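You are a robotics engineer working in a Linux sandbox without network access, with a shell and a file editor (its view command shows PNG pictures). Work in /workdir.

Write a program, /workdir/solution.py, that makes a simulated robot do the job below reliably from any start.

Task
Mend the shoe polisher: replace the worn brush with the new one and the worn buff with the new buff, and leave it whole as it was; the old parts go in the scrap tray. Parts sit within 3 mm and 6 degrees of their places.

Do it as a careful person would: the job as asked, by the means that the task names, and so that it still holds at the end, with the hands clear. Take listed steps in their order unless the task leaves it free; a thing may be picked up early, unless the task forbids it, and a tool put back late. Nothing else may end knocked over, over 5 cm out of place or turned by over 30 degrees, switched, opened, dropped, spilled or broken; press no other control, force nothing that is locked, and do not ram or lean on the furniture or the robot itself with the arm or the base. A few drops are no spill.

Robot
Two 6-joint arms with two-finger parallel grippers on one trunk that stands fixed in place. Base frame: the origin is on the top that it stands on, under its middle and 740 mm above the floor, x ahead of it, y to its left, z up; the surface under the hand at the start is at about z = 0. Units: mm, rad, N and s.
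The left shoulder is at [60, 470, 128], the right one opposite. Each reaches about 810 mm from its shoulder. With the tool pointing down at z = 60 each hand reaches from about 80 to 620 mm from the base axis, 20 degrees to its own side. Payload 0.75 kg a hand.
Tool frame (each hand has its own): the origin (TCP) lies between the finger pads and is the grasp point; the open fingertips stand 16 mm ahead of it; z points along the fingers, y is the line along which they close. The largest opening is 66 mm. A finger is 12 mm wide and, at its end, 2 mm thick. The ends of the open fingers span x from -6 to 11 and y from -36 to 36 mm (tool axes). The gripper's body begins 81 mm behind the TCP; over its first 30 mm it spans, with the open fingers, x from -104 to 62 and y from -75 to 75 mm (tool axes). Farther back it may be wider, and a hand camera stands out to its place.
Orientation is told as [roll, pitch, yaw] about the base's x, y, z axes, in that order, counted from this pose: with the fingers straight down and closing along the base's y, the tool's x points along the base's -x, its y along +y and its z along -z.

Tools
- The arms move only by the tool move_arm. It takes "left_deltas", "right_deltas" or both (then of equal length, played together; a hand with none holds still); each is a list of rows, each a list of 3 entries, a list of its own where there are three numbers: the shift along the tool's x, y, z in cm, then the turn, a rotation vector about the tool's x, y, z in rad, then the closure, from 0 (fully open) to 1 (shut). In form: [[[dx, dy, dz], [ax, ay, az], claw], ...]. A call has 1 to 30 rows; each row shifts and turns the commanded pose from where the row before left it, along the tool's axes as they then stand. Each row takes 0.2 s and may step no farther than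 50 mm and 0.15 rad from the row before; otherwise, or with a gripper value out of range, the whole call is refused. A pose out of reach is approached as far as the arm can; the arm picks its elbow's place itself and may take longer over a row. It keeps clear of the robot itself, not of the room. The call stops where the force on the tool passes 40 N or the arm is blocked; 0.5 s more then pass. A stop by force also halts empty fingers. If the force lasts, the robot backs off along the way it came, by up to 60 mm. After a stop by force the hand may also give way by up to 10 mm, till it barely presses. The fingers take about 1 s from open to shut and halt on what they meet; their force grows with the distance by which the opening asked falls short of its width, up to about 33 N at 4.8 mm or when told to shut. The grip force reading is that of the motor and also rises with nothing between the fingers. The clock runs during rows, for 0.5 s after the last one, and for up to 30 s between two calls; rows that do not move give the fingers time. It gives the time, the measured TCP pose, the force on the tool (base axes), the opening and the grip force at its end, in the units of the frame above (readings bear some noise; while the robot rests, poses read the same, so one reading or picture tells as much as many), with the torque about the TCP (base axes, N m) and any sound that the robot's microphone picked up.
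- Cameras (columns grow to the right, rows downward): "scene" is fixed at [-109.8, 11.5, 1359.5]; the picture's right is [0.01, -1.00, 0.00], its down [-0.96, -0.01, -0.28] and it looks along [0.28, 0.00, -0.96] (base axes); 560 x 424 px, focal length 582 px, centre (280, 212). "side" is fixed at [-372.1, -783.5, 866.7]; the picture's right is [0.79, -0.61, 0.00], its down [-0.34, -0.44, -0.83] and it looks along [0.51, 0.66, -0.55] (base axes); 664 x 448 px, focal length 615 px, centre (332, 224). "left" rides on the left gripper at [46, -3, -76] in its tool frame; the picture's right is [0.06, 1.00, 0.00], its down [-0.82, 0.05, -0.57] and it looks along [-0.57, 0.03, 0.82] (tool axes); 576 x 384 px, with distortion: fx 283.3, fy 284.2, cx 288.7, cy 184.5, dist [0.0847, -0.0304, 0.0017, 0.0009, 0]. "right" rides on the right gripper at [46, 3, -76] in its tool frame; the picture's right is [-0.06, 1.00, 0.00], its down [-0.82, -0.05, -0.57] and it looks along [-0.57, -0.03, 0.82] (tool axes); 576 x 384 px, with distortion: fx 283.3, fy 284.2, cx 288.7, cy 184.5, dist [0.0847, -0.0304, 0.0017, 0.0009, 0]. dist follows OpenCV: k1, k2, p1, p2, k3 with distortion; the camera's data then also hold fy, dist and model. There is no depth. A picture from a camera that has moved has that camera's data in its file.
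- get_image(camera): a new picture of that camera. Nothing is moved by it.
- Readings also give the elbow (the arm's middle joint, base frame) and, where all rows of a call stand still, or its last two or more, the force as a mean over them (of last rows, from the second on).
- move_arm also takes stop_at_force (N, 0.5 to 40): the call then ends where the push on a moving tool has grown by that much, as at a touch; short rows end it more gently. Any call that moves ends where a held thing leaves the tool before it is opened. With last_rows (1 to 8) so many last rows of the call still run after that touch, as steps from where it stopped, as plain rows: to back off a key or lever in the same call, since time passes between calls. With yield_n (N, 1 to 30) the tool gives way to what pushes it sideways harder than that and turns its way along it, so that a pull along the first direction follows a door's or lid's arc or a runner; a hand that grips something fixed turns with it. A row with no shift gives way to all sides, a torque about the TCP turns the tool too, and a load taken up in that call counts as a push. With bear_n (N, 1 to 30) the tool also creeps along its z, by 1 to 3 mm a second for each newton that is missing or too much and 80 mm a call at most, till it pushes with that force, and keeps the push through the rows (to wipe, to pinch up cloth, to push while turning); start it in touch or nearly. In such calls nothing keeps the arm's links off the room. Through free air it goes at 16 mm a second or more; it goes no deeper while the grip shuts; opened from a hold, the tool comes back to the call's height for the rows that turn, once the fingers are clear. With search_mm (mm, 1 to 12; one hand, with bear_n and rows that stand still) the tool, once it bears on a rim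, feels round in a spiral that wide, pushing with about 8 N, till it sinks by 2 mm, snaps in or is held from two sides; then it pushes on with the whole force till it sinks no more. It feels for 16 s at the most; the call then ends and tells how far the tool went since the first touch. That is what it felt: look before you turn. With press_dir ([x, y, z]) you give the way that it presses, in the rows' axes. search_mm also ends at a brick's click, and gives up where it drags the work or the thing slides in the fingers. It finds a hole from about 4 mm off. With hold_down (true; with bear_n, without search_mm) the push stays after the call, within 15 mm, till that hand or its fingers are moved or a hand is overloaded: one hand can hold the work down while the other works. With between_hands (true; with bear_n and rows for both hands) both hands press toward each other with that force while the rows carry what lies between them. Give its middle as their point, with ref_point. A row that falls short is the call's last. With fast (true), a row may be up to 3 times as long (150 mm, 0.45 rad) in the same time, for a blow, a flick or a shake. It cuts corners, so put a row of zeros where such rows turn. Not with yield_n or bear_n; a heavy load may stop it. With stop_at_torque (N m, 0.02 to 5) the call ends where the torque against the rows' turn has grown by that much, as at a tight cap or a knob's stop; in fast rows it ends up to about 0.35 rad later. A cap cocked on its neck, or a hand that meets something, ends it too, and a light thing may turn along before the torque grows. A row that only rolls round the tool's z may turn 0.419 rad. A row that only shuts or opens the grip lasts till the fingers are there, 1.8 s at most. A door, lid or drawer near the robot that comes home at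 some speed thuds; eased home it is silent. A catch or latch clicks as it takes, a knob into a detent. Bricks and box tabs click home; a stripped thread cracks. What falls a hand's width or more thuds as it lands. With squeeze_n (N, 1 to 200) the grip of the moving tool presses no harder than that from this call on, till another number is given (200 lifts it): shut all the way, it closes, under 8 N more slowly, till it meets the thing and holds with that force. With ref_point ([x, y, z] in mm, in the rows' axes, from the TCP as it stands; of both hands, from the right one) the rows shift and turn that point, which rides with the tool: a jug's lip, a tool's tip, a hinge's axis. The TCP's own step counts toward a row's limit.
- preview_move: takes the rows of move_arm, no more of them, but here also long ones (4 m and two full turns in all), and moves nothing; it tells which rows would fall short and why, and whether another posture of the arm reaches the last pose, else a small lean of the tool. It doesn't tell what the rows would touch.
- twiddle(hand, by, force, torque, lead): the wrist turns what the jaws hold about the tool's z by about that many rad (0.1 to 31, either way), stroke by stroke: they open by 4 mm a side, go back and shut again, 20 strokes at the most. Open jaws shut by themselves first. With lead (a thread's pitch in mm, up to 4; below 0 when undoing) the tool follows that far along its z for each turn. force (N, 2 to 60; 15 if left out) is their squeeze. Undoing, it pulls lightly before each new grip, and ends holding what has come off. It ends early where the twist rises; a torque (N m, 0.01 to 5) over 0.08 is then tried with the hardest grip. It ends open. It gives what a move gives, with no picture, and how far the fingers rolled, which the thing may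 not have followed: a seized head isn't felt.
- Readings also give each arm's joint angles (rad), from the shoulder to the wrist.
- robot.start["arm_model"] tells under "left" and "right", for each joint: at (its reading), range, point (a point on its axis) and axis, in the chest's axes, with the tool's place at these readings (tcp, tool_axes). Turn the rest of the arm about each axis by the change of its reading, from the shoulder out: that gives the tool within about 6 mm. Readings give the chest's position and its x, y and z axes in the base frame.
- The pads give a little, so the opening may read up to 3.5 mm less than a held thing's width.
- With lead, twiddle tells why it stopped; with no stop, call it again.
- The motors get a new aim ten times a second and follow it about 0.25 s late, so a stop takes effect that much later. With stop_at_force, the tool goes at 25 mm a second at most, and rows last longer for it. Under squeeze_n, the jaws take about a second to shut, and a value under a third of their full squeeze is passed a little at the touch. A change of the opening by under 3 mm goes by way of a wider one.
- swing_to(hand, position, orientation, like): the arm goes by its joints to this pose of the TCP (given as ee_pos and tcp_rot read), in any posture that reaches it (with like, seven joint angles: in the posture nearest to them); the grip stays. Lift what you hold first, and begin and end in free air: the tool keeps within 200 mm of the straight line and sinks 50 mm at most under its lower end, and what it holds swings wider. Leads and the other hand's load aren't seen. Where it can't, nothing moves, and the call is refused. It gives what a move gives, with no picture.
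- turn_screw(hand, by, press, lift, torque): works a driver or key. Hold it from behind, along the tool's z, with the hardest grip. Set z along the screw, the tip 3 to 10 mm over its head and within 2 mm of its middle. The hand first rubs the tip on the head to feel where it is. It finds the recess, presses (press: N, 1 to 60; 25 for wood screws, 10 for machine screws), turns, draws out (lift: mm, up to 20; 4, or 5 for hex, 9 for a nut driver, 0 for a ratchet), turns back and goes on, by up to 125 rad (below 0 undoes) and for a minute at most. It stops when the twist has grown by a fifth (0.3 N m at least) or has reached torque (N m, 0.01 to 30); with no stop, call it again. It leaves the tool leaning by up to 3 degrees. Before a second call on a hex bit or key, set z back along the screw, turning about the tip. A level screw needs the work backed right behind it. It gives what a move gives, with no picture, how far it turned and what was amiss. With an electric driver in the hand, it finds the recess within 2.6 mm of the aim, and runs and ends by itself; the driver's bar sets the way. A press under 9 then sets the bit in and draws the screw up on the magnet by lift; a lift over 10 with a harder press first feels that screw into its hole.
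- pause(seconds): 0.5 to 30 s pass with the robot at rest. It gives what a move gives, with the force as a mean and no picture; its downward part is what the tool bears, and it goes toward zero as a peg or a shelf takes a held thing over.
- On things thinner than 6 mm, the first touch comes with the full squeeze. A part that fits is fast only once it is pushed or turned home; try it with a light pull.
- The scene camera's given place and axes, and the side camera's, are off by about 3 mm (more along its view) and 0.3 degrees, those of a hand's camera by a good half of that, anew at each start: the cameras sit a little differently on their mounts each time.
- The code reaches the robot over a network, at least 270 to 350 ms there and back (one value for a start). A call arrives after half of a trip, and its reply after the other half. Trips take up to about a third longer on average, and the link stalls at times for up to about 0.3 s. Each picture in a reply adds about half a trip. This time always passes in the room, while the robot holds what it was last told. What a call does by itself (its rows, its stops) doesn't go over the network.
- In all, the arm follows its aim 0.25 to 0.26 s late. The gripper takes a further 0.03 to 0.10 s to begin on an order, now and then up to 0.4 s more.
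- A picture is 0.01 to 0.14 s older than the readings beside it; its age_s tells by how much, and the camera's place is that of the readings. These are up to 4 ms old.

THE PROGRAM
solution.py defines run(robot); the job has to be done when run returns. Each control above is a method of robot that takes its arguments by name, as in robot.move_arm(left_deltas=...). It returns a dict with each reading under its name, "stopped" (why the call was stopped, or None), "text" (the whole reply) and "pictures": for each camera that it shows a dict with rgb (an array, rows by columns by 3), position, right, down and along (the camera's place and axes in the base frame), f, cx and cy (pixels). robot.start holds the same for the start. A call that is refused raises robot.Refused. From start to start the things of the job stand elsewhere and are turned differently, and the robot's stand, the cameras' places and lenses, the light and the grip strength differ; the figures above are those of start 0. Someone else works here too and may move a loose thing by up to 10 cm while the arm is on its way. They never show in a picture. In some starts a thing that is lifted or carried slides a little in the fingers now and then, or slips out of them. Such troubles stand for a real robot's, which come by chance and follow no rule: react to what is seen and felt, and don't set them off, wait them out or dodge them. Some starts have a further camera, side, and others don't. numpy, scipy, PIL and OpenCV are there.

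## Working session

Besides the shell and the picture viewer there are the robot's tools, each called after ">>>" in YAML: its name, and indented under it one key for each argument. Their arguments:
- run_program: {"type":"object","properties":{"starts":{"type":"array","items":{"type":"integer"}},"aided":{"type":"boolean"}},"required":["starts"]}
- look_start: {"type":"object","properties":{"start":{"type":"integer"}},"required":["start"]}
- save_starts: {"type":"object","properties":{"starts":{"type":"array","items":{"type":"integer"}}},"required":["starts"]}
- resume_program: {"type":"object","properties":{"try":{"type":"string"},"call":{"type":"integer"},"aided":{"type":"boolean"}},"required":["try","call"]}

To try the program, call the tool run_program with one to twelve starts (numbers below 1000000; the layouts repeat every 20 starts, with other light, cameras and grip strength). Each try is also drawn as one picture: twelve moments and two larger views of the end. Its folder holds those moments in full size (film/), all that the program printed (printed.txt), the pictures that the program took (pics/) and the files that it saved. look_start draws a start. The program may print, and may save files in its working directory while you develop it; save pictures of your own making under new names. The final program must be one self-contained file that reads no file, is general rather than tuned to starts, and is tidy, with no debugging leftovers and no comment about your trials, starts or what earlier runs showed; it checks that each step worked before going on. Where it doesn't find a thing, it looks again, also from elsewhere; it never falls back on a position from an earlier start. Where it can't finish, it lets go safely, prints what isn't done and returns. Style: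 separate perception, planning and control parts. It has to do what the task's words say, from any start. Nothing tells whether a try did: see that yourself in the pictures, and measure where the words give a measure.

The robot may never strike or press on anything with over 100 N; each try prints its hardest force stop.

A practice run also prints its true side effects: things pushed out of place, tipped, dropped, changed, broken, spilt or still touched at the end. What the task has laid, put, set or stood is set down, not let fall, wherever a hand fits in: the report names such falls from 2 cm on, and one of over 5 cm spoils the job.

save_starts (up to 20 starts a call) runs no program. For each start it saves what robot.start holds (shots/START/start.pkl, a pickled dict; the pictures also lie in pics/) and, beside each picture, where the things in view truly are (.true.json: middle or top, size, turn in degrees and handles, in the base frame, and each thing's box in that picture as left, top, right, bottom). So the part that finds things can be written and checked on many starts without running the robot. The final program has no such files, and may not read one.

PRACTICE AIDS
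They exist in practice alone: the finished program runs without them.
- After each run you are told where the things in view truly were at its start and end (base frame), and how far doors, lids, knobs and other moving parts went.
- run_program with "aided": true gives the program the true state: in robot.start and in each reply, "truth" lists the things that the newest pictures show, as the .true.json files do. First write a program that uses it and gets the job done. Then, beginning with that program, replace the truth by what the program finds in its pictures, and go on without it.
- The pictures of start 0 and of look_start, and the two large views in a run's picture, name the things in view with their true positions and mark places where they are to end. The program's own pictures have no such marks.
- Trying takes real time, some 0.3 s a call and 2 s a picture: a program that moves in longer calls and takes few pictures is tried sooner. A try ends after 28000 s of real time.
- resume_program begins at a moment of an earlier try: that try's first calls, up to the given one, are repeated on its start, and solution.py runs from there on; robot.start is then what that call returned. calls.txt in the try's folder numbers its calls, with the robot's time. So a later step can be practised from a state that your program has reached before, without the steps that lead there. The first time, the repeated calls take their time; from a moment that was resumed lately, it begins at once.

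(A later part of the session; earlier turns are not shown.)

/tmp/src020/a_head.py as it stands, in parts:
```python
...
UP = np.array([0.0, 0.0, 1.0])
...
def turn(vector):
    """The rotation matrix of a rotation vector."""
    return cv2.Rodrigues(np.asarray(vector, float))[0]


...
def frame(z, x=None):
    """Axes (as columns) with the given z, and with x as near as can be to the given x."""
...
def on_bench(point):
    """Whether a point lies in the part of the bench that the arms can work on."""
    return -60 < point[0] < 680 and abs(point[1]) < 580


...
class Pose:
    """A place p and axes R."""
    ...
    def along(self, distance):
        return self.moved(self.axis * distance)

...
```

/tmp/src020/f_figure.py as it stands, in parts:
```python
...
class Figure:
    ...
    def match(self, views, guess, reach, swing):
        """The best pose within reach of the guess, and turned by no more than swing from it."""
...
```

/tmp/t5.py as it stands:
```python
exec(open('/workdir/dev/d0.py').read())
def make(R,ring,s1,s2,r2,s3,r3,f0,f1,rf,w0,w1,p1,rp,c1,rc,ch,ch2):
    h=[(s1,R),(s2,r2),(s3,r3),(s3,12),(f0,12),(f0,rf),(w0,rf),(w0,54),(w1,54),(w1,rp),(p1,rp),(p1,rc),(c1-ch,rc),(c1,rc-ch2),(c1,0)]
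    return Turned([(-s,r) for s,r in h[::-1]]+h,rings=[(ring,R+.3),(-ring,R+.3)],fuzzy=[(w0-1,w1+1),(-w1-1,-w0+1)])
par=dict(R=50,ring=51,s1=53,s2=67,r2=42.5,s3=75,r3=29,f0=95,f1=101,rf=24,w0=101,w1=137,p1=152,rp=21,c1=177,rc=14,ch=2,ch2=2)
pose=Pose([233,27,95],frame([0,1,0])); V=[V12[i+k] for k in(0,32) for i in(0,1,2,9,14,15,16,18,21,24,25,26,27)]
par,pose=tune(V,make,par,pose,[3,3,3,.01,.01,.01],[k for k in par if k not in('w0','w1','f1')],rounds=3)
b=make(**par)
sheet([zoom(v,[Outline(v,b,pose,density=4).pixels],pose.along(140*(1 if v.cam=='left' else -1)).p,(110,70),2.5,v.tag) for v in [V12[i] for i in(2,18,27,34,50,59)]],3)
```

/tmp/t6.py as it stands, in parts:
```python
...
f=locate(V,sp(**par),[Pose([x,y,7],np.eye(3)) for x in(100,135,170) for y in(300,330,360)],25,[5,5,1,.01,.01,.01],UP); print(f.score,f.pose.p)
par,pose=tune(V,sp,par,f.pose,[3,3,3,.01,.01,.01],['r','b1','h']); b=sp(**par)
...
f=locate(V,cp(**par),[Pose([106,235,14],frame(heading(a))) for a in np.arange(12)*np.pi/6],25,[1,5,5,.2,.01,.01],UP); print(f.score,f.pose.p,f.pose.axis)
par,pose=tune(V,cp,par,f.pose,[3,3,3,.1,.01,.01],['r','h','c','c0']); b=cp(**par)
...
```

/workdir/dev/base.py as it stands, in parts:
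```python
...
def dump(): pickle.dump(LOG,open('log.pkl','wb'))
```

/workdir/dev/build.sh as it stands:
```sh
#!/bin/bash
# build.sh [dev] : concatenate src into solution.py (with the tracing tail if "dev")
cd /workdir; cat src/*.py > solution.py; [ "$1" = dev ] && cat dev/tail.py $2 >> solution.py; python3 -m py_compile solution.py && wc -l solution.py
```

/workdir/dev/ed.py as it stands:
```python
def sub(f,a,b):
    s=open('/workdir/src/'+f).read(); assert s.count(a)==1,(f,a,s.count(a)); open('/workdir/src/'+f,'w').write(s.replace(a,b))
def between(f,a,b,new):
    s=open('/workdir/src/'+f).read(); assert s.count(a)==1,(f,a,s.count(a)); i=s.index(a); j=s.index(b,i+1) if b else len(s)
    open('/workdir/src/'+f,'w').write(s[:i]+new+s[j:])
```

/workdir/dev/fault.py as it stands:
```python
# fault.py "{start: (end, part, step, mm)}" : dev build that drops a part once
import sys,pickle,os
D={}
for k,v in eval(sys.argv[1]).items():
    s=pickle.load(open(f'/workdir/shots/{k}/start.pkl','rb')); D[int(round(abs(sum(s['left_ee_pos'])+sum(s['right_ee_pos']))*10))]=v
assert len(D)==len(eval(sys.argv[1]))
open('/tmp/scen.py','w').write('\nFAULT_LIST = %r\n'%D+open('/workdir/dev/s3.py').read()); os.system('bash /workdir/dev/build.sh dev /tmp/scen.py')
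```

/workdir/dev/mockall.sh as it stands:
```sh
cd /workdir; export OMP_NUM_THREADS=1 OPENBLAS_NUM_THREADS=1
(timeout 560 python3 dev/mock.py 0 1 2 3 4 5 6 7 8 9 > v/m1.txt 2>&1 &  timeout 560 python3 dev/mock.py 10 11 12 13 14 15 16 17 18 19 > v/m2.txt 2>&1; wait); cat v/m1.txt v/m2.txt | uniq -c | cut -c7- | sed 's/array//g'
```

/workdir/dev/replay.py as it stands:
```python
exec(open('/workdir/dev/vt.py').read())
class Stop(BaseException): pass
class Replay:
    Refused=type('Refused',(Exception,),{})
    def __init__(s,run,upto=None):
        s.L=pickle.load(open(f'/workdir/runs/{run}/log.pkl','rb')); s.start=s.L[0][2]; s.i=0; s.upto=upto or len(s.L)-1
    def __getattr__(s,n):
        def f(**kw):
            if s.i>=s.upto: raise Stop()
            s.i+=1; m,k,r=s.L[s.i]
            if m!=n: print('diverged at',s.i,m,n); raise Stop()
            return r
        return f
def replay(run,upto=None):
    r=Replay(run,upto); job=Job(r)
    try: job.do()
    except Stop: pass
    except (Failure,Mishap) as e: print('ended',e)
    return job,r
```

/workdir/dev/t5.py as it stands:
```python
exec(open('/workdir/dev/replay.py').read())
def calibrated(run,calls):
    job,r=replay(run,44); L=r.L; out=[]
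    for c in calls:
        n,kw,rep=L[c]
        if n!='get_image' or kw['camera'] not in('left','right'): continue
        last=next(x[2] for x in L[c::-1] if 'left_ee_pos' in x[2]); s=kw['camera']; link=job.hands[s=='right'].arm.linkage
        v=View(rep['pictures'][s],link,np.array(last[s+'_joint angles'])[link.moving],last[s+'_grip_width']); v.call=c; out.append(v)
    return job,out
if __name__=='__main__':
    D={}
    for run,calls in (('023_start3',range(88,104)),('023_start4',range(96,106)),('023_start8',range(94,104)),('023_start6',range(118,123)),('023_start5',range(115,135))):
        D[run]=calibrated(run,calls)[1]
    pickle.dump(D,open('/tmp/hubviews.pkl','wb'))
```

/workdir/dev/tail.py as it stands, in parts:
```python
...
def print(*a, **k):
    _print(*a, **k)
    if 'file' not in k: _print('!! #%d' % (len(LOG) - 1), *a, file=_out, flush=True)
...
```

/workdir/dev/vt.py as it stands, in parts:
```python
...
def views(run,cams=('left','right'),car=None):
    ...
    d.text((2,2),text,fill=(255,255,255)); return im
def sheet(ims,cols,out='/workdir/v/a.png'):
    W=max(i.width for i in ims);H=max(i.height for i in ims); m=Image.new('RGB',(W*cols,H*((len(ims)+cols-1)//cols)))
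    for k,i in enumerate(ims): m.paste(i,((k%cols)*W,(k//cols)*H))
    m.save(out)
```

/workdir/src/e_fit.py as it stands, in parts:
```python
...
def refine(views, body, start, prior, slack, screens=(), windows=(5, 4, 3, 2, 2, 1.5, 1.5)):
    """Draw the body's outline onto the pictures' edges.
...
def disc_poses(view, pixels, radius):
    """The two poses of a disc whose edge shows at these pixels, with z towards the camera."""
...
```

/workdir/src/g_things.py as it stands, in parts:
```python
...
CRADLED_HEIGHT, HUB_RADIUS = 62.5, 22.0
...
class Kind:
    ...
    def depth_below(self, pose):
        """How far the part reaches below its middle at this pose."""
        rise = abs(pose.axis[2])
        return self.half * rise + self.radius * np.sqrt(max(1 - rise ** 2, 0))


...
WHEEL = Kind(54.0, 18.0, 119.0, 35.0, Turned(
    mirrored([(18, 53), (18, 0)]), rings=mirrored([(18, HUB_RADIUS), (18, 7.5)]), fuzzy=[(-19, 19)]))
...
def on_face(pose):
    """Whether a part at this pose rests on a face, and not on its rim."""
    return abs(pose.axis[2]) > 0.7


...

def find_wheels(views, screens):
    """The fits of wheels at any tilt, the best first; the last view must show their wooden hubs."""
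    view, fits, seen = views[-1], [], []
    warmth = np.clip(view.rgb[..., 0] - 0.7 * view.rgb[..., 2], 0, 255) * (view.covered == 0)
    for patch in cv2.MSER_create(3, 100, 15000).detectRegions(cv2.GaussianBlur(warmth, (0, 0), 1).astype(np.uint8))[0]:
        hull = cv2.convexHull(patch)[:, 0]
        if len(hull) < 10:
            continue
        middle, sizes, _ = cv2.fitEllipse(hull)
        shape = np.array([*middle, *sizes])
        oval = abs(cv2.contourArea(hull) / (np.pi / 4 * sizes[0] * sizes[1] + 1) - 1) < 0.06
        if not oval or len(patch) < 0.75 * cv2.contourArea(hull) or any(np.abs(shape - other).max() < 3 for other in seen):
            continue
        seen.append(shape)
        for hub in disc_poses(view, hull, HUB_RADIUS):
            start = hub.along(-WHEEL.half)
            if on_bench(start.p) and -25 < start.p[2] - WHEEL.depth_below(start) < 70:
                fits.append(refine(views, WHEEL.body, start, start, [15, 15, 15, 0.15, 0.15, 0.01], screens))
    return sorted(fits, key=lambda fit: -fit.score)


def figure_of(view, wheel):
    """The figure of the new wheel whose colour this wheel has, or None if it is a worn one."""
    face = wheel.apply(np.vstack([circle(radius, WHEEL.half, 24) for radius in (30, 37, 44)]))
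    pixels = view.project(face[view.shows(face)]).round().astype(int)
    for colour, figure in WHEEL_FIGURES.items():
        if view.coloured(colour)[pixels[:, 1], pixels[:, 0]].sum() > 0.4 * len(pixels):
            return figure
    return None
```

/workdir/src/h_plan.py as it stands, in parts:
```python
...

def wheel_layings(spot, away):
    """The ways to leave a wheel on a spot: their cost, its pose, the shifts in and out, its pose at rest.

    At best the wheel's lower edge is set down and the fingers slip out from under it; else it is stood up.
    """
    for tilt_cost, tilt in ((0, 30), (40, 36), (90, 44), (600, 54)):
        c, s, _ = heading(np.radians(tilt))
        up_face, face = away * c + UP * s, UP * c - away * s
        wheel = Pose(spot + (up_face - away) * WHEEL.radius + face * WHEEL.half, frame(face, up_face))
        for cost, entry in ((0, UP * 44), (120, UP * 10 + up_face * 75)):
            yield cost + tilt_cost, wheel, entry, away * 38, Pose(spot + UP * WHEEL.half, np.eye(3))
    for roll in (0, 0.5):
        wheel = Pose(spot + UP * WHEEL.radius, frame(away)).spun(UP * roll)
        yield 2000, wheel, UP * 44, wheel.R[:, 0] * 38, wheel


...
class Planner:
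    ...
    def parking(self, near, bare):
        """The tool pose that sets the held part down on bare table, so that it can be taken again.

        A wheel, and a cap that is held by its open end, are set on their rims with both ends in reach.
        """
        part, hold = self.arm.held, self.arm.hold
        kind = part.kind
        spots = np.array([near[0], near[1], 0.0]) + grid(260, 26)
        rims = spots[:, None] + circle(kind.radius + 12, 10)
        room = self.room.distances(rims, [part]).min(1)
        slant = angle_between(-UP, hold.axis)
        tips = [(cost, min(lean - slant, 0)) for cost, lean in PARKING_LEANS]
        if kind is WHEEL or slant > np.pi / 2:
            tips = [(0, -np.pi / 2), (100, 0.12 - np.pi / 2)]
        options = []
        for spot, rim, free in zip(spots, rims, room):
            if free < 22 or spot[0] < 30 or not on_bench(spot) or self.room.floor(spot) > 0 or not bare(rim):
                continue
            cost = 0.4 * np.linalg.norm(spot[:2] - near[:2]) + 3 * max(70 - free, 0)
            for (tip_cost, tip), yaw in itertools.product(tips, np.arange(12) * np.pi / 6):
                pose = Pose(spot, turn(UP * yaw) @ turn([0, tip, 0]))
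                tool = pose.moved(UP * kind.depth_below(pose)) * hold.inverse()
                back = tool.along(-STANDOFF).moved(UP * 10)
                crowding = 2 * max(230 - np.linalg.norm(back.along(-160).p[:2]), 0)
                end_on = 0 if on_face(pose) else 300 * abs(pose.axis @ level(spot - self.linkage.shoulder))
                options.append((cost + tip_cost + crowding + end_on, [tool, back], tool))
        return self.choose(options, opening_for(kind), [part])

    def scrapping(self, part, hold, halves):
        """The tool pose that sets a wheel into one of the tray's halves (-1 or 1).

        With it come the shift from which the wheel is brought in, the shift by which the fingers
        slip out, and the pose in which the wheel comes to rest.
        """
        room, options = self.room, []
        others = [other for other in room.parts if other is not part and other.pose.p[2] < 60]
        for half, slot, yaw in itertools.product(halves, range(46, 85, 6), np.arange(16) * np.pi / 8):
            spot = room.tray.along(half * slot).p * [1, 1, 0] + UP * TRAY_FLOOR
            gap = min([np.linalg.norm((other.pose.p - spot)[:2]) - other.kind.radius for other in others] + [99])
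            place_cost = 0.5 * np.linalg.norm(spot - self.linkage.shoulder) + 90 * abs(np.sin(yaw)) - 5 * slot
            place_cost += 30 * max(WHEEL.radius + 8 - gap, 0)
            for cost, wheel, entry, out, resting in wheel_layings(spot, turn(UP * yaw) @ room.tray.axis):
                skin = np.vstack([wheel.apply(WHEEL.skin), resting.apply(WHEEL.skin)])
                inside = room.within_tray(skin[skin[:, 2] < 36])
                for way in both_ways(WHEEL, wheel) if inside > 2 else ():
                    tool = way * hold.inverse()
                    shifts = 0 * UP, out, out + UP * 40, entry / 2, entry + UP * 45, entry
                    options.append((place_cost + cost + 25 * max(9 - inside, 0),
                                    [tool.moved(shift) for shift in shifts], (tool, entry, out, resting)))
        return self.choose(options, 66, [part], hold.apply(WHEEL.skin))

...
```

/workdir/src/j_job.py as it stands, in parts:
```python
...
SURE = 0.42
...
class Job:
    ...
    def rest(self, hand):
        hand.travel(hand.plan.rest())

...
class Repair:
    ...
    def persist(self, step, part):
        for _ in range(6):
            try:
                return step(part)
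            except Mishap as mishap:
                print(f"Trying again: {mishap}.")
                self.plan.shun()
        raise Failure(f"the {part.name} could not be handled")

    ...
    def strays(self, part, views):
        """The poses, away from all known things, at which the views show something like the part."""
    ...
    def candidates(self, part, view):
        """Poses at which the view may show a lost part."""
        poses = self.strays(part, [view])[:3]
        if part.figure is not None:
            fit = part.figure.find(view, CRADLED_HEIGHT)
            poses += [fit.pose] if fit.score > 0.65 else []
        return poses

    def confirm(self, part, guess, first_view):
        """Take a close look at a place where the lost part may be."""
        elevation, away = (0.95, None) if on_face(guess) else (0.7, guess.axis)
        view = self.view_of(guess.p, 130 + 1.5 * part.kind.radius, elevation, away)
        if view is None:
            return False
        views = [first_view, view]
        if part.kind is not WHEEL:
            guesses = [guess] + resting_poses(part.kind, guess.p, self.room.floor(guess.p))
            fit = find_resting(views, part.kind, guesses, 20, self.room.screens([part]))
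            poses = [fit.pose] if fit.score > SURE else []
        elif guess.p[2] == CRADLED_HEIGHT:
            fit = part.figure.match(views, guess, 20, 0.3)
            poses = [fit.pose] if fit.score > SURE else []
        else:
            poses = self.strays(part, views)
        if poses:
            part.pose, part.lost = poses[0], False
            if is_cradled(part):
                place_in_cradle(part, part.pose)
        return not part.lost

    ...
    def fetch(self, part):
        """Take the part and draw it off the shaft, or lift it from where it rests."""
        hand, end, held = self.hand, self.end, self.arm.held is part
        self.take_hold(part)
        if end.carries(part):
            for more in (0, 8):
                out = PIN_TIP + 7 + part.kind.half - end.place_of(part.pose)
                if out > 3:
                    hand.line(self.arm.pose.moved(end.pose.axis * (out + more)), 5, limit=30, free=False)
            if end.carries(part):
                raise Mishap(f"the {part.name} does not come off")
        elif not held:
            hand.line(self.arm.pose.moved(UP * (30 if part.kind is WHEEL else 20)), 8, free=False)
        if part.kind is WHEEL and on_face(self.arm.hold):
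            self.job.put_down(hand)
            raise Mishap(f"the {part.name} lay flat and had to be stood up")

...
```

```bash
cd /workdir; cat dev/t6.py; cat dev/vt.py; cat > dev/t7.py <<'E'
import sys
__name__='x'
exec(open('/workdir/dev/t5.py').read())
D=pickle.load(open('/tmp/hubviews.pkl','rb')) if False else {}
job,vs=calibrated('024_start9',range(116,145))
pickle.dump([(v.call,v.rgb) for v in vs],open('/tmp/x9.pkl','wb'))
from PIL import Image
ims=[v.rgb.astype(np.uint8) for v in vs[:4]]
w=lambda v:np.repeat(np.clip(v.rgb[...,0]-0.7*v.rgb[...,2],0,255)[...,None],3,2).astype(np.uint8)
Image.fromarray(np.vstack([np.hstack(ims[:3]),np.hstack([w(v)*2 for v in vs[:3]])])).resize((1296,576)).save('/workdir/v/a.png')
E
python3 dev/t7.py
```

```text
exec(open('/workdir/dev/vt.py').read())
D=pickle.load(open('/tmp/hubviews.pkl','rb'))
for run,V in D.items():
    print(run)
    for v in V:
        t=time.time(); F=find_wheels([v],())
        print(' ',v.call,'%.1fs'%(time.time()-t),len(F),' | '.join('%.2f L%d %s %s'%(f.score,f.length,f.pose.p.round(),(f.pose.axis*100).round()) for f in F[:4] if f.score>0.4))
import sys,pickle,glob,os,json,time
sys.path.insert(0,'/workdir/dev')
for f in sorted(glob.glob('/workdir/src/*.py')): exec(compile(open(f).read(),f,'exec'))
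np.set_printoptions(precision=2,suppress=True,linewidth=200)
from PIL import Image,ImageDraw
def views(run,cams=('left','right'),car=None):
    L=pickle.load(open(f'/workdir/runs/{run}/log.pkl','rb')); out=[]; last=None; st=L[0][2]
    car=car or {**{n:Linkage(st,n) for n in('left','right')},**{n:Stand(st['pictures'][n]) for n in('scene','side') if n in st['pictures']}}
    for n,kw,r in L:
        if 'time' in r and 'left_ee_pos' in r: last=r
        if n=='get_image' and kw['camera'] in cams:
            c=kw['camera']; p=r['pictures'][c]
            v=View(p,car[c],np.array(last[c+'_joint angles'])[car[c].moving],last[c+'_grip_width']) if c in('left','right') else View(p,car[c])
            v.reading=last; v.truth=r.get('truth'); v.cam=c; v.tag=r.get('tag',''); out.append(v)
    return out
def draw(view,items=(),crop=None,scale=1,text='',cover=False,gamma=1.0):
    a=255*(view.rgb/255)**gamma
    if cover: a[...,2]+=60*view.covered
    im=Image.fromarray(np.clip(a,0,255).astype('uint8'))
    if crop is None: crop=(0,0,im.width,im.height)
    im=im.crop(crop); im=im.resize((int(im.width*scale),int(im.height*scale)),Image.BICUBIC); d=ImageDraw.Draw(im)
    for k,px in enumerate(items):
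        for u,v in px: 
            x,y=(u+.5-crop[0])*scale,(v+.5-crop[1])*scale; d.point((x,y),fill=[(0,255,255),(255,0,255),(255,255,0),(0,0,255)][k%4])
    d.text((2,2),text,fill=(255,255,255)); return im
def sheet(ims,cols,out='/workdir/v/a.png'):
    W=max(i.width for i in ims);H=max(i.height for i in ims); m=Image.new('RGB',(W*cols,H*((len(ims)+cols-1)//cols)))
    for k,i in enumerate(ims): m.paste(i,((k%cols)*W,(k//cols)*H))
    m.save(out)
```

View /workdir/v/a.png

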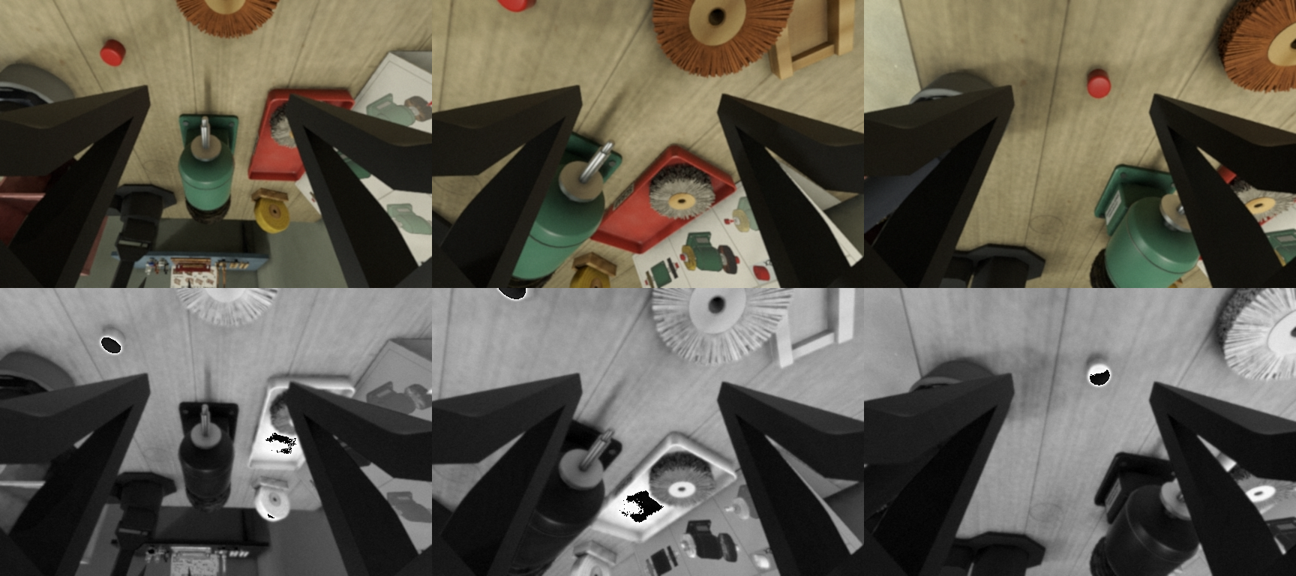

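```bash
cd /workdir; cat > /tmp/e.py <<'E'
exec(open('/workdir/dev/ed.py').read())
between('g_things.py','def find_wheels(views, screens):','def figure_of(', '''def ovals(image):
    """The outlines of the image's even patches that have the shape of an ellipse."""
    shapes = []
    for patch in cv2.MSER_create(3, 100, 15000).detectRegions(cv2.GaussianBlur(image, (0, 0), 1).astype(np.uint8))[0]:
        hull = cv2.convexHull(patch)[:, 0]
        if len(hull) < 10:
            continue
        (middle, sizes, _), area = cv2.fitEllipse(hull), cv2.contourArea(hull)
        shape = np.array([*middle, *sizes])
        if abs(area / (np.pi / 4 * sizes[0] * sizes[1] + 1) - 1) < 0.06 and len(patch) > 0.75 * area:
            if all(np.abs(shape - other).max() > 3 for other in shapes):
                shapes.append(shape)
                yield hull


def find_wheels(views, screens):
    """The fits of wheels at any tilt, the best first; the last view must show their wooden hubs."""
    view, fits = views[-1], []
    red, _, blue = cv2.split(view.rgb * (view.covered == 0)[..., None])
    for outline in itertools.chain(ovals(np.maximum(red - 0.7 * blue, 0)), ovals(blue)):
        for hub in disc_poses(view, outline, HUB_RADIUS):
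            start = hub.along(-WHEEL.half)
            if on_bench(start.p) and -25 < start.p[2] - WHEEL.depth_below(start) < 70:
                fits.append(refine(views, WHEEL.body, start, start, [15, 15, 15, 0.15, 0.15, 0.01], screens))
    return sorted(fits, key=lambda fit: -fit.score)


''')
sub('j_job.py','poses += [fit.pose] if fit.score > 0.65 else []','poses += [fit.pose] if fit.score > SURE else []')
sub('j_job.py','''        elif guess.p[2] == CRADLED_HEIGHT:
            fit = part.figure.match(views, guess, 20, 0.3)
            poses = [fit.pose] if fit.score > SURE else []
        else:
            poses = self.strays(part, views)
''','''        else:
            poses = self.strays(part, views)
            if part.figure is not None and not poses:
                fit = part.figure.match(views, guess, 20, 0.3)
                poses = [fit.pose] if fit.score > 0.6 else []
''')
sub('j_job.py','if part.kind is WHEEL and on_face(self.arm.hold):','if part is end.new and on_face(self.arm.hold):')
sub('j_job.py','''        for _ in range(6):
            try:
                return step(part)''','''        for _ in range(9):
            try:
                return step(part)''')
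between('h_plan.py','def wheel_layings(spot, away):','    for tilt_cost, tilt', '''def wheel_layings(spot, away, by_bore):
    """The ways to leave a wheel on a spot: their cost, its pose, the shifts in and out, its pose at rest.

    Held by its faces, the wheel's lower edge is set down and the fingers slip out from under it;
    where there is no room for that, it is stood up.
    """
    flat = Pose(spot + UP * WHEEL.half, frame(UP, away))
    if by_bore:
        yield 0, flat, UP * 44, UP * 20, flat
        return
''')
sub('h_plan.py','entry, away * 38, Pose(spot + UP * WHEEL.half, np.eye(3))','entry, away * 38, flat')
sub('h_plan.py','''            for cost, wheel, entry, out, resting in wheel_layings(spot, turn(UP * yaw) @ room.tray.axis):
''','''            layings = wheel_layings(spot, turn(UP * yaw) @ room.tray.axis, on_face(hold))
            for cost, wheel, entry, out, resting in layings:
''')
sub('h_plan.py','(100, 0.12 - np.pi / 2)','(50, 0.12 - np.pi / 2)')
E
python3 /tmp/e.py; cat > dev/t7.py <<'E'
__name__='x'
exec(open('/workdir/dev/t5.py').read())
for run,calls in (('024_start9',range(116,145)),):
    job,V=calibrated(run,calls)
    for v in V:
        t=time.time(); F=find_wheels([v],())
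        print(' ',v.call,'%.1fs'%(time.time()-t),len(F),' | '.join('%.2f L%d %s %s %s'%(f.score,f.length,f.pose.p.round(),(f.pose.axis*100).round(),getattr(figure_of(v,f.pose),'colour',None)) for f in F[:4] if f.score>0.45))
E
python3 dev/t7.py; python3 dev/t6.py; cat src/a_head.py
```

```text
  118 0.0s 0 
  120 0.1s 3 0.61 L121 [472. -65.  46.] [-65.  65. -38.] None | 0.61 L121 [460. -53.  23.] [  2.  -2. 100.] None | 0.54 L115 [478. -71.   6.] [ -3.   3. 100.] None
  122 0.0s 0 
  124 0.0s 0 
  127 0.1s 4 0.69 L173 [310. 173.  33.] [-13. -25.  96.] None | 0.65 L173 [313. 153.  48.] [-28.  96.   3.] None | 0.63 L98 [468. -65.  51.] [-42.  65. -63.] None | 0.61 L98 [460. -54.  22.] [  1.  -1. 100.] None
  129 0.0s 0 
  131 0.0s 0 
  134 0.0s 0 
  137 0.1s 6 0.64 L206 [461. -54.  22.] [  0.  -0. 100.] None | 0.63 L206 [461. -54.  22.] [ -0.  -0. 100.] None | 0.61 L206 [471. -66.  44.] [-65.  71. -26.] None | 0.61 L206 [472. -66.  43.] [-65.  71. -26.] None
  139 0.0s 0 
  141 0.0s 0 
  143 0.0s 0 
023_start3
  89 0.1s 4 0.71 L272 [243. 181.  30.] [ 14. -21.  97.] | 0.70 L272 [243. 181.  31.] [ 14. -21.  97.] | 0.65 L272 [255. 170.  35.] [-61.  44.  66.] | 0.64 L272 [255. 170.  35.] [-60.  44.  67.]
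  91 0.0s 0 
  93 0.1s 4 0.73 L227 [244. 180.  30.] [ 13. -21.  97.] | 0.72 L227 [244. 180.  31.] [ 14. -21.  97.] | 0.68 L227 [260. 168.  49.] [-84.  53. -15.] | 0.68 L227 [260. 168.  49.] [-84.  53. -15.]
  95 0.0s 0 
  97 0.1s 4 0.65 L202 [200. 284.  50.] [ 32. -48.  82.] | 0.64 L202 [214. 262.  64.] [-53.  85.   2.] | 0.52 L149 [245. 176.  26.] [ 13. -21.  97.] | 0.49 L148 [255. 158.  46.] [-44.  87. -23.]
  99 0.0s 0 
  101 0.1s 2 
  103 0.0s 0 
023_start4
  97 0.1s 2 0.68 L115 [408. 246.  57.] [ 49. -87.   5.] | 0.68 L115 [432. 232.  50.] [-91.  -9.  40.]
  99 0.0s 0 
  101 0.1s 6 0.75 L164 [ 469. -150.   76.] [-43. -87.  23.] | 0.75 L164 [ 469. -150.   76.] [-43. -87.  23.] | 0.73 L163 [ 472. -149.   74.] [-44. -86.  24.] | 0.70 L164 [ 475. -166.   69.] [-79.   7.  61.]
  103 0.1s 2 0.69 L98 [406. 241.  58.] [ 51. -86.   6.] | 0.69 L98 [431. 222.  53.] [-92.  19.  34.]
  105 0.0s 0 
023_start8
  95 0.1s 4 0.65 L213 [216. 244.  53.] [-36. -81.  47.] | 0.65 L214 [216. 244.  54.] [-36. -81.  47.] | 0.58 L214 [205. 213.  60.] [27. 96. 10.] | 0.58 L214 [205. 213.  59.] [27. 96. 11.]
  97 0.1s 4 0.60 L233 [218. 243.  54.] [-36. -81.  47.] | 0.52 L240 [214. 245.  58.] [-38. -80.  47.] | 0.52 L240 [209. 214.  64.] [ -5. 100.   7.] | 0.51 L235 [212. 212.  62.] [ -6. 100.   4.]
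  99 0.0s 0 
  101 0.1s 2 0.64 L184 [268. 330.  48.] [ -2. -29.  96.] | 0.63 L184 [278. 313.  63.] [-63.  78.   3.]
  103 0.0s 0 
023_start6
  119 0.1s 5 0.77 L116 [435. -60.  19.] [ -0.  -1. 100.] | 0.77 L116 [446. -48.  42.] [-62. -70. -34.] | 0.77 L118 [430. -65.  23.] [  1.   1. 100.] | 0.77 L118 [441. -53.  47.] [-62. -70. -36.]
  121 0.1s 2 0.68 L247 [ 298. -250.   56.] [ 15. -99.   2.] | 0.62 L247 [ 300. -266.   39.] [  2.   1. 100.]
023_start5
  116 0.1s 3 0.66 L117 [419.  87.  45.] [-68.  64. -37.] | 0.66 L118 [407.  98.  21.] [  1.  -1. 100.] | 0.58 L112 [425.  82.   5.] [ -3.   3. 100.]
  118 0.0s 0 
  120 0.0s 0 
  122 0.0s 0 
  124 0.0s 0 
  126 0.0s 0 
  128 0.1s 6 0.68 L152 [406.  98.  21.] [ -0.  -0. 100.] | 0.68 L151 [407.  95.  19.] [ -0.   1. 100.] | 0.65 L152 [410.  83.  44.] [-27.  89. -36.] | 0.64 L151 [412.  79.  41.] [-28.  90. -34.]
  130 0.0s 0 
  132 0.0s 0 
  134 0.0s 0 
"""Mend the shoe polisher: change its brush and its buff for the new ones.

Each end of the shaft carries a wheel, a spacer and a snap-on cap.  The hand on
that side takes the three off, lays the worn wheel in the scrap tray and puts the
new wheel, the spacer and the cap back on.  The arms' readings are off by an
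amount that changes with the posture, so each grasp and each insertion is aimed
with the hand's own camera.

Parts of this file: geometry, perception, planning, control, the job.
Units: mm, rad, N, in the robot's base frame.
"""
import itertools

import cv2
import numpy as np
from scipy import sparse
from scipy.sparse.csgraph import connected_components
from scipy.spatial import cKDTree
from scipy.spatial.transform import Rotation


class Mishap(Exception):
    """A step did not work; it may be tried again."""


class Failure(Exception):
    """The job cannot be finished."""


# =============================================================================
# Geometry
# =============================================================================
UP = np.array([0.0, 0.0, 1.0])
AHEAD = np.array([1.0, 0.0, 0.0])
TOOL_DOWN = np.diag([-1.0, 1.0, -1.0])


def unit(v):
    v = np.asarray(v, float)
    return v / np.linalg.norm(v)


def level(v):
    """The horizontal direction of a vector."""
    return unit([v[0], v[1], 0.0])


def turn(vector):
    """The rotation matrix of a rotation vector."""
    return cv2.Rodrigues(np.asarray(vector, float))[0]


def turn_of(matrix):
    """The rotation vector of a rotation matrix."""
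    return cv2.Rodrigues(matrix)[0][:, 0]


def turn_between(a, b):
    """The smallest rotation that takes direction a to direction b."""
    normal = np.cross(a, b)
    sine = np.linalg.norm(normal)
    return turn(normal / max(sine, 1e-9) * np.arctan2(sine, a @ b))


def angle_between(a, b):
    return float(np.arctan2(np.linalg.norm(np.cross(a, b)), a @ b))


def frame(z, x=None):
    """Axes (as columns) with the given z, and with x as near as can be to the given x."""
    z = unit(z)
    if x is None:
        x = UP if abs(z[2]) < 0.9 else AHEAD
    x = unit(x - z * (x @ z))
    return np.column_stack([x, np.cross(z, x), z])


def heading(yaw):
    return np.array([np.cos(yaw), np.sin(yaw), 0.0])


def on_bench(point):
    """Whether a point lies in the part of the bench that the arms can work on."""
    return -60 < point[0] < 680 and abs(point[1]) < 580


def grid(reach, step):
    """Horizontal shifts that cover a disc, the shortest first."""
    line = np.arange(-np.floor(reach / step), reach / step + 1e-6) * step
    shifts = np.array([[x, y, 0.0] for x in line for y in line if np.hypot(x, y) <= reach + step / 2])
    return shifts[np.argsort(np.linalg.norm(shifts, axis=1), kind="stable")]


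def circle(radius, z, count=16):
    return np.array([heading(angle) * radius + UP * z for angle in np.arange(count) * 2 * np.pi / count])


def nearest_axes(columns):
    """Exact axes from rounded ones."""
    return Rotation.from_matrix(np.array(columns, float).T).as_matrix()


def cross_matrices(vectors):
    return np.cross(np.eye(3), vectors[:, None])


class Pose:
    """A place p and axes R."""

    def __init__(self, p, R):
        self.p, self.R = np.array(p, float), np.array(R, float)

    @property
    def axis(self):
        return self.R[:, 2]

    def __mul__(self, other):
        return Pose(self.p + self.R @ other.p, self.R @ other.R)

    def inverse(self):
        return Pose(-self.R.T @ self.p, self.R.T)

    def apply(self, points):
        return np.asarray(points) @ self.R.T + self.p

    def local(self, points):
        return (np.asarray(points) - self.p) @ self.R

    def moved(self, shift):
        return Pose(self.p + shift, self.R)

    def along(self, distance):
        return self.moved(self.axis * distance)

    def spun(self, vector):
        """This pose turned about its own axes."""
        return Pose(self.p, self.R @ turn(vector))

    def flipped(self):
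        return self.spun([np.pi, 0, 0])

    def nudged(self, step):
        """This pose shifted by step[:3] and turned about its place by step[3:]."""
        return Pose(self.p + step[:3], turn(step[3:]) @ self.R)

    def step_to(self, other):
        return np.concatenate([other.p - self.p, turn_of(other.R @ self.R.T)])

    def apart(self, other):
        """How far a hand-sized thing moves between the two poses."""
        span = self.step_to(other)
        return max(np.linalg.norm(span[:3]), 60 * np.linalg.norm(span[3:]))

    def towards(self, other, share):
        return self.nudged(self.step_to(other) * share)


def nearest_on(poses, point):
    """The pose on the line through these poses that comes nearest to the point."""
    line = [a.towards(b, share) for a, b in zip(poses, poses[1:]) for share in np.linspace(0, 1, 11)]
    return min(line, key=lambda pose: np.linalg.norm(pose.p - point))


def tool_reading(reply, side):
    angles = reply[side + "_tcp_rot"]
    return Pose(reply[side + "_ee_pos"], Rotation.from_euler("xyz", angles).as_matrix() @ TOOL_DOWN)


def camera_reading(picture):
    return Pose(picture["position"], nearest_axes([picture[name] for name in ("right", "down", "along")]))


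class Linkage:
    """An arm's joints and camera, with the errors of its readings.

    errors: shift and turn of the arm's foot, offsets of the six joints, shift and turn of
    the camera on its mount.  Joint angles are always those that the motors read.
    """

    spread = np.array([5.0] * 3 + [0.008] * 3 + [0.012] * 3 + [0.06] * 3 + [1.8] * 3 + [0.003] * 3)

    def __init__(self, start, side):
        model = start["arm_model"][side]
        chest = Pose(start["chest position"], nearest_axes(start["chest axes"]))
        self.moving = [i for i, (low, high) in enumerate(model["range"]) if high > low]
        self.zero = np.array(model["at"])[self.moving]
        self.limits = np.array(model["range"])[self.moving]
        self.points = chest.apply(np.array(model["point"])[self.moving])
        self.axes = np.array([chest.R @ unit(model["axis"][i]) for i in self.moving])
        self.tool = chest * Pose(model["tcp"], nearest_axes(model["tool_axes"]))
        self.mount = tool_reading(start, side).inverse() * camera_reading(start["pictures"][side])
        self.shoulder = self.points[1]
        self.errors = np.zeros(18)

    def unfold(self, joints):
        """The tool's pose as it is read, and the joints' places and axes."""
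        R, shift = np.eye(3), np.zeros(3)
        points, axes = np.empty((6, 3)), np.empty((6, 3))
        for i, angle in enumerate(joints - self.zero):
            points[i], axes[i] = R @ self.points[i] + shift, R @ self.axes[i]
            R = R @ turn(self.axes[i] * angle)
            shift = points[i] - R @ self.points[i]
        return Pose(shift, R) * self.tool, points, axes

    def solve(self, reading, joints):
        """The joint angles, next to the given ones, at which the tool reads so."""
        scale = np.array([1, 1, 1, 200, 200, 200.0])
        for _ in range(40):
            tool, points, axes = self.unfold(joints)
            miss = tool.step_to(reading) * scale
            if miss @ miss < 1e-4:
                break
            rates = np.hstack([np.cross(axes, tool.p - points), axes]) * scale
            step = np.linalg.solve(rates @ rates.T + np.eye(6), rates @ miss)
            joints = joints + step / max(1.0, np.abs(step).max() / 0.3)
        return joints

    def _foot(self, errors):
        R = turn(errors[3:6])
        return Pose(errors[:3] + self.shoulder - R @ self.shoulder, R)

    def true_tool(self, joints, errors=None):
        errors = self.errors if errors is None else errors
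        return self._foot(errors) * self.unfold(joints + errors[6:12])[0]

    def true_camera(self, joints, errors):
        return self.true_tool(joints, errors) * self.mount.nudged(errors[12:])

    def joints_for(self, pose, joints):
        """The joint angles, next to the given ones, that put the tool truly at this pose."""
        offsets = self.errors[6:12]
        return self.solve(self._foot(self.errors).inverse() * pose, joints + offsets) - offsets


class Stand:
    """A fixed camera, with the errors of its given place."""

    spread = np.array([3.5] * 3 + [0.005] * 3)

    def __init__(self, picture):
        self.given = camera_reading(picture)
        self.errors = np.zeros(6)

    def true_camera(self, joints, errors):
        return self.given.nudged(errors)
```

```bash
cd /workdir; cat src/f_figure.py; sed -i "s/getattr(figure_of(v,f.pose),'colour',None)/[k for k,g in WHEEL_FIGURES.items() if g is figure_of(v,f.pose)]/" dev/t7.py; python3 dev/t7.py | grep 127
```

```text
# =============================================================================
# Perception: finding a thing by its colours
# =============================================================================
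class Figure:
    """Convex pieces, each a colour and its corners, about a level z axis with x pointing up."""

    def __init__(self, *pieces):
        self.pieces = pieces

    def cover(self, views, pose, shifts):
        """For each shift of the pose, the evidence within the pieces' silhouettes; and their area."""
        evidence, area = np.zeros(len(shifts)), 1e-6
        for view, (colour, corners) in itertools.product(views, self.pieces):
            placed = pose.apply(corners)
            if view.pose.local(placed)[:, 2].min() < 45:
                continue
            hull = placed[cv2.convexHull(view.project(placed).astype(np.float32), returnPoints=False)[:, 0]]
            ring = np.vstack([np.linspace(a, b, int(np.linalg.norm(b - a) / 4) + 1, endpoint=False)
                              for a, b in zip(hull, np.roll(hull, -1, 0))])
            pixels = view.project(ring + shifts[:, None])
            rise = (np.roll(pixels[..., 1], -1, 1) - np.roll(pixels[..., 1], 1, 1)) / 2
            rise *= view.pixel_size(pose.p) ** 2
            evidence += (view.sample(view.running_sums(colour), pixels + 1) * rise).sum(1)
            area += pixels[0, :, 0] @ rise[0]
        return evidence, area

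    def match(self, views, guess, reach, swing):
        """The best pose within reach of the guess, and turned by no more than swing from it."""
        for _ in range(5):
            shifts, best = grid(reach, reach / 6), None
            for angle in np.linspace(-swing, swing, 2 * int(max(2, swing / 0.09)) + 1):
                turned = guess.nudged(np.array([0, 0, 0, 0, 0, angle]))
                evidence, area = self.cover(views, turned, shifts)
                evidence -= 1e-3 * (np.linalg.norm(shifts, axis=1) + 50 * abs(angle))
                if best is None or evidence.max() > best[0]:
                    best = evidence.max(), area, turned.moved(shifts[evidence.argmax()])
            guess, reach, swing = best[2], reach / 2.5, min(swing / 2, 0.12)
        return Fit(guess, best[0] / best[1], best[1])

    def find(self, view, height):
        """The best match anywhere on the bench."""
        colour, corners = self.pieces[0]
        _, length, width = np.ptp(corners, axis=0)
        places = view.blobs(view.coloured(colour), height, 0.12 * length * width)[:4]
        fits = [self.match([view], Pose(place, frame([0, 1, 0])), 0.35 * max(length, width), np.pi / 2)
                for place in places]
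        return max(fits, key=lambda fit: fit.score, default=Fit(None, 0.0, 0.0))


def drum_corners(radius, low, high):
    return np.vstack([circle(radius, low), circle(radius, high)])


def box_corners(*ranges):
    return np.array(list(itertools.product(*ranges)), float)


POLISHER_FIGURE = Figure(
    ("green", np.vstack([drum_corners(50, -55, 55), drum_corners(30, -75, 75),
                         box_corners((-90, -85), (-56, 56), (-66, 66))])),
    ("red", drum_corners(14, 152, 176)), ("red", drum_corners(14, -176, -152)))
TRAY_FIGURE = Figure(("red", np.vstack([box_corners((-15, 15), (-60, 60), (-145, 145)),
                                        box_corners((-15, 15), (-67.5, 67.5), (-138, 138))])))
WHEEL_FIGURES = {colour: Figure((colour, drum_corners(54, -18, 18))) for colour in ("brown", "yellow")}
  127 0.1s 4 0.69 L173 [310. 173.  33.] [-13. -25.  96.] ['brown'] | 0.65 L173 [313. 153.  48.] [-28.  96.   3.] ['brown'] | 0.63 L98 [468. -65.  51.] [-42.  65. -63.] [] | 0.61 L98 [460. -54.  22.] [  1.  -1. 100.] []
```

```bash
cd /workdir; grep -H FAULT runs/024_start*/trace.txt; bash dev/mockall.sh 2>&1 | tail -22
```

```text
runs/024_start0/trace.txt:FAULT (0, 'worn', 'scrap', 25)
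runs/024_start12/trace.txt:FAULT (1, 'new', 'mount', 70)
runs/024_start2/trace.txt:FAULT (1, 'worn', 'scrap', 25)
runs/024_start3/trace.txt:FAULT (0, 'worn', 'scrap', 40)
runs/024_start4/trace.txt:FAULT (1, 'worn', 'scrap', 260)
runs/024_start6/trace.txt:FAULT (1, 'worn', 'scrap', 330)
runs/024_start8/trace.txt:FAULT (0, 'worn', 'scrap', 110)
runs/024_start9/trace.txt:FAULT (0, 'new', 'mount', 200)
1 layout 9 [ 285. -125.] [([384., 216.]), ([ 480., -425.])] survey [6, 9]
1    177 calls 1316 rows 26s cap@154,80 a[-6 -3] q[0.8 1.1 1.1] | spa@101,183 a[-6 -3] q[0.9 1.  0.9] | bru@454,-32 a[ 0 -8] q[1.  0.8 0.2] | cap@169,-297 a[ 6 -3] q[-0.6  1.2 -0.6] | spa@65,-248 a[6 0] q[-0.7  1.2 -0.7] | buf@455,-206 a[0 7] q[ 0.9  1.1 -0.1]
1 layout 10 [ 285. -125.] [([324., 235.]), ([ 351., -415.])] survey [6, 9]
1    182 calls 1462 rows 34s cap@64,158 a[ 6 -3] q[-1.   0.9 -1. ] | spa@143,259 a[6 0] q[-0.8  1.  -0.8] | SLANT bru@243,70 a[ 6 -6] q[-1.7  0.7  0.6] | cap@116,-249 a[6 0] q[-0.8  1.1 -0.8] | spa@40,-173 a[6 3] q[-0.9  1.  -0.9] | buf@415,-16 a[-4  8] q[1.1 1.3 2.9]
1 layout 11 [185.  25.] [([191., 312.]), ([ 215., -196.])] survey [9, 9]
1    186 calls 1406 rows 19s cap@68,226 a[6 0] q[-0.7  1.2 -0.7] | spa@44,151 a[ 6 -3] q[-0.9  0.9 -1. ] | bru@341,164 a[-1 -8] q[ 1.2  1.  -0.4] | cap@42,-154 a[6 3] q[-0.9  0.9 -1. ] | spa@69,-255 a[6 0] q[-0.7  1.2 -0.7] | buf@316,-18 a[1 8] q[ 1.3  0.4 -0.1]
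1 layout 12 [ 285. -125.] [([468., 196.]), ([ 332., -442.])] survey [6, 9]
1    177 calls 1310 rows 25s cap@155,80 a[-6 -3] q[0.8 1.1 1.1] | spa@255,133 a[-3 -6] q[0.9 0.9 1.1] | bru@455,-43 a[ 0 -7] q[0.7 0.9 0.5] | cap@169,-297 a[ 6 -3] q[-0.6  1.2 -0.6] | spa@65,-249 a[6 0] q[-0.7  1.2 -0.7] | buf@448,-216 a[3 7] q[ 1.3  0.7 -0.3]
1 layout 13 [235. -75.] [([262., 226.]), ([ 322., -363.])] survey [8, 9]
1    178 calls 1378 rows 21s cap@40,156 a[ 6 -3] q[-0.9  0.9 -1. ] | spa@93,257 a[6 0] q[-0.7  1.1 -0.7] | bru@405,6 a[ 0 -7] q[0.8 0.8 0.3] | cap@118,-250 a[6 0] q[-0.8  1.1 -0.8] | spa@42,-149 a[6 3] q[-0.9  0.9 -1. ] | buf@404,-156 a[0 7] q[ 0.9  0.9 -0.1]
1 layout 14 [285.  25.] [([398., 375.]), ([ 323., -285.])] survey [9, 9]
1    177 calls 1321 rows 22s cap@155,230 a[-6 -3] q[0.7 1.1 0.8] | spa@40,177 a[ 6 -3] q[-0.9  1.  -0.9] | bru@416,143 a[ 1 -7] q[1.  0.8 0. ] | cap@168,-154 a[6 3] q[-1.1  0.7 -1.2] | spa@65,-229 a[6 0] q[-0.7  1.2 -0.7] | buf@434,-5 a[-1  7] q[0.8 1.  0.2]
1 layout 15 [285. -25.] [([363., 271.]), ([ 279., -252.])] survey [9, 9]
1    185 calls 1385 rows 26s cap@169,154 a[ 6 -3] q[-1.1  0.7 -1.2] | spa@65,229 a[6 0] q[-0.7  1.2 -0.7] | bru@438,12 a[ 1 -8] q[1.1 0.7 0.1] | cap@142,-178 a[6 3] q[-1.1  0.7 -1.1] | spa@39,-226 a[6 0] q[-0.6  1.2 -0.7] | buf@427,95 a[-1  8] q[0.9 0.9 0.3]
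1 layout 16 [285.  25.] [([398., 387.]), ([ 311., -206.])] survey [9, 9]
1    186 calls 1376 rows 23s cap@154,230 a[-6 -3] q[0.7 1.1 0.8] | spa@40,177 a[ 6 -3] q[-0.9  1.  -0.9] | bru@454,106 a[ 0 -7] q[0.9 1.  0.1] | cap@168,-154 a[6 3] q[-1.1  0.7 -1.2] | spa@65,-229 a[6 0] q[-0.7  1.2 -0.7] | buf@455,-56 a[0 7] q[0.8 0.9 0.2]
1 layout 17 [285. -25.] [([501., 280.]), ([ 304., -309.])] survey [9, 9]
1    174 calls 1262 rows 24s cap@155,180 a[-6 -3] q[0.8 1.1 0.9] | spa@255,233 a[-3 -6] q[0.9 1.  0.9] | bru@455,56 a[ 0 -7] q[0.8 0.9 0.2] | cap@142,-178 a[6 3] q[-1.1  0.7 -1.1] | spa@39,-227 a[6 0] q[-0.6  1.2 -0.7] | buf@455,-106 a[0 7] q[0.9 1.  0.1]
1 layout 18 [235. -75.] [([258., 146.]), ([ 295., -421.])] survey [8, 9]
1    187 calls 1422 rows 22s cap@40,156 a[ 6 -3] q[-0.9  0.9 -1. ] | spa@93,257 a[6 0] q[-0.7  1.1 -0.7] | bru@405,6 a[ 0 -7] q[0.8 0.8 0.3] | cap@118,-250 a[6 0] q[-0.8  1.1 -0.8] | spa@42,-149 a[6 3] q[-0.9  0.9 -1. ] | buf@405,-156 a[0 7] q[ 0.9  0.9 -0.1]
1 layout 19 [285. -75.] [([346., 264.]), ([ 307., -325.])] survey [8, 9]
1    189 calls 1398 rows 27s cap@129,130 a[-6 -3] q[0.8 1.  1. ] | spa@169,230 a[6 0] q[-0.9  1.  -0.9] | bru@438,-30 a[ 2 -8] q[1.  0.6 0.3] | cap@168,-250 a[6 0] q[-0.9  1.  -0.9] | spa@66,-201 a[6 3] q[-0.9  0.9 -0.9] | buf@421,50 a[-2  8] q[1.  1.  0.1]
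```

```bash
cd /workdir; python3 dev/fault.py "{0:(0,'worn','scrap',25),6:(1,'worn','scrap',330),8:(0,'worn','scrap',110),9:(0,'new','mount',200),13:(0,'new','mount',18),14:(1,'new','mount',30)}"
```

```text
2181 solution.py
```

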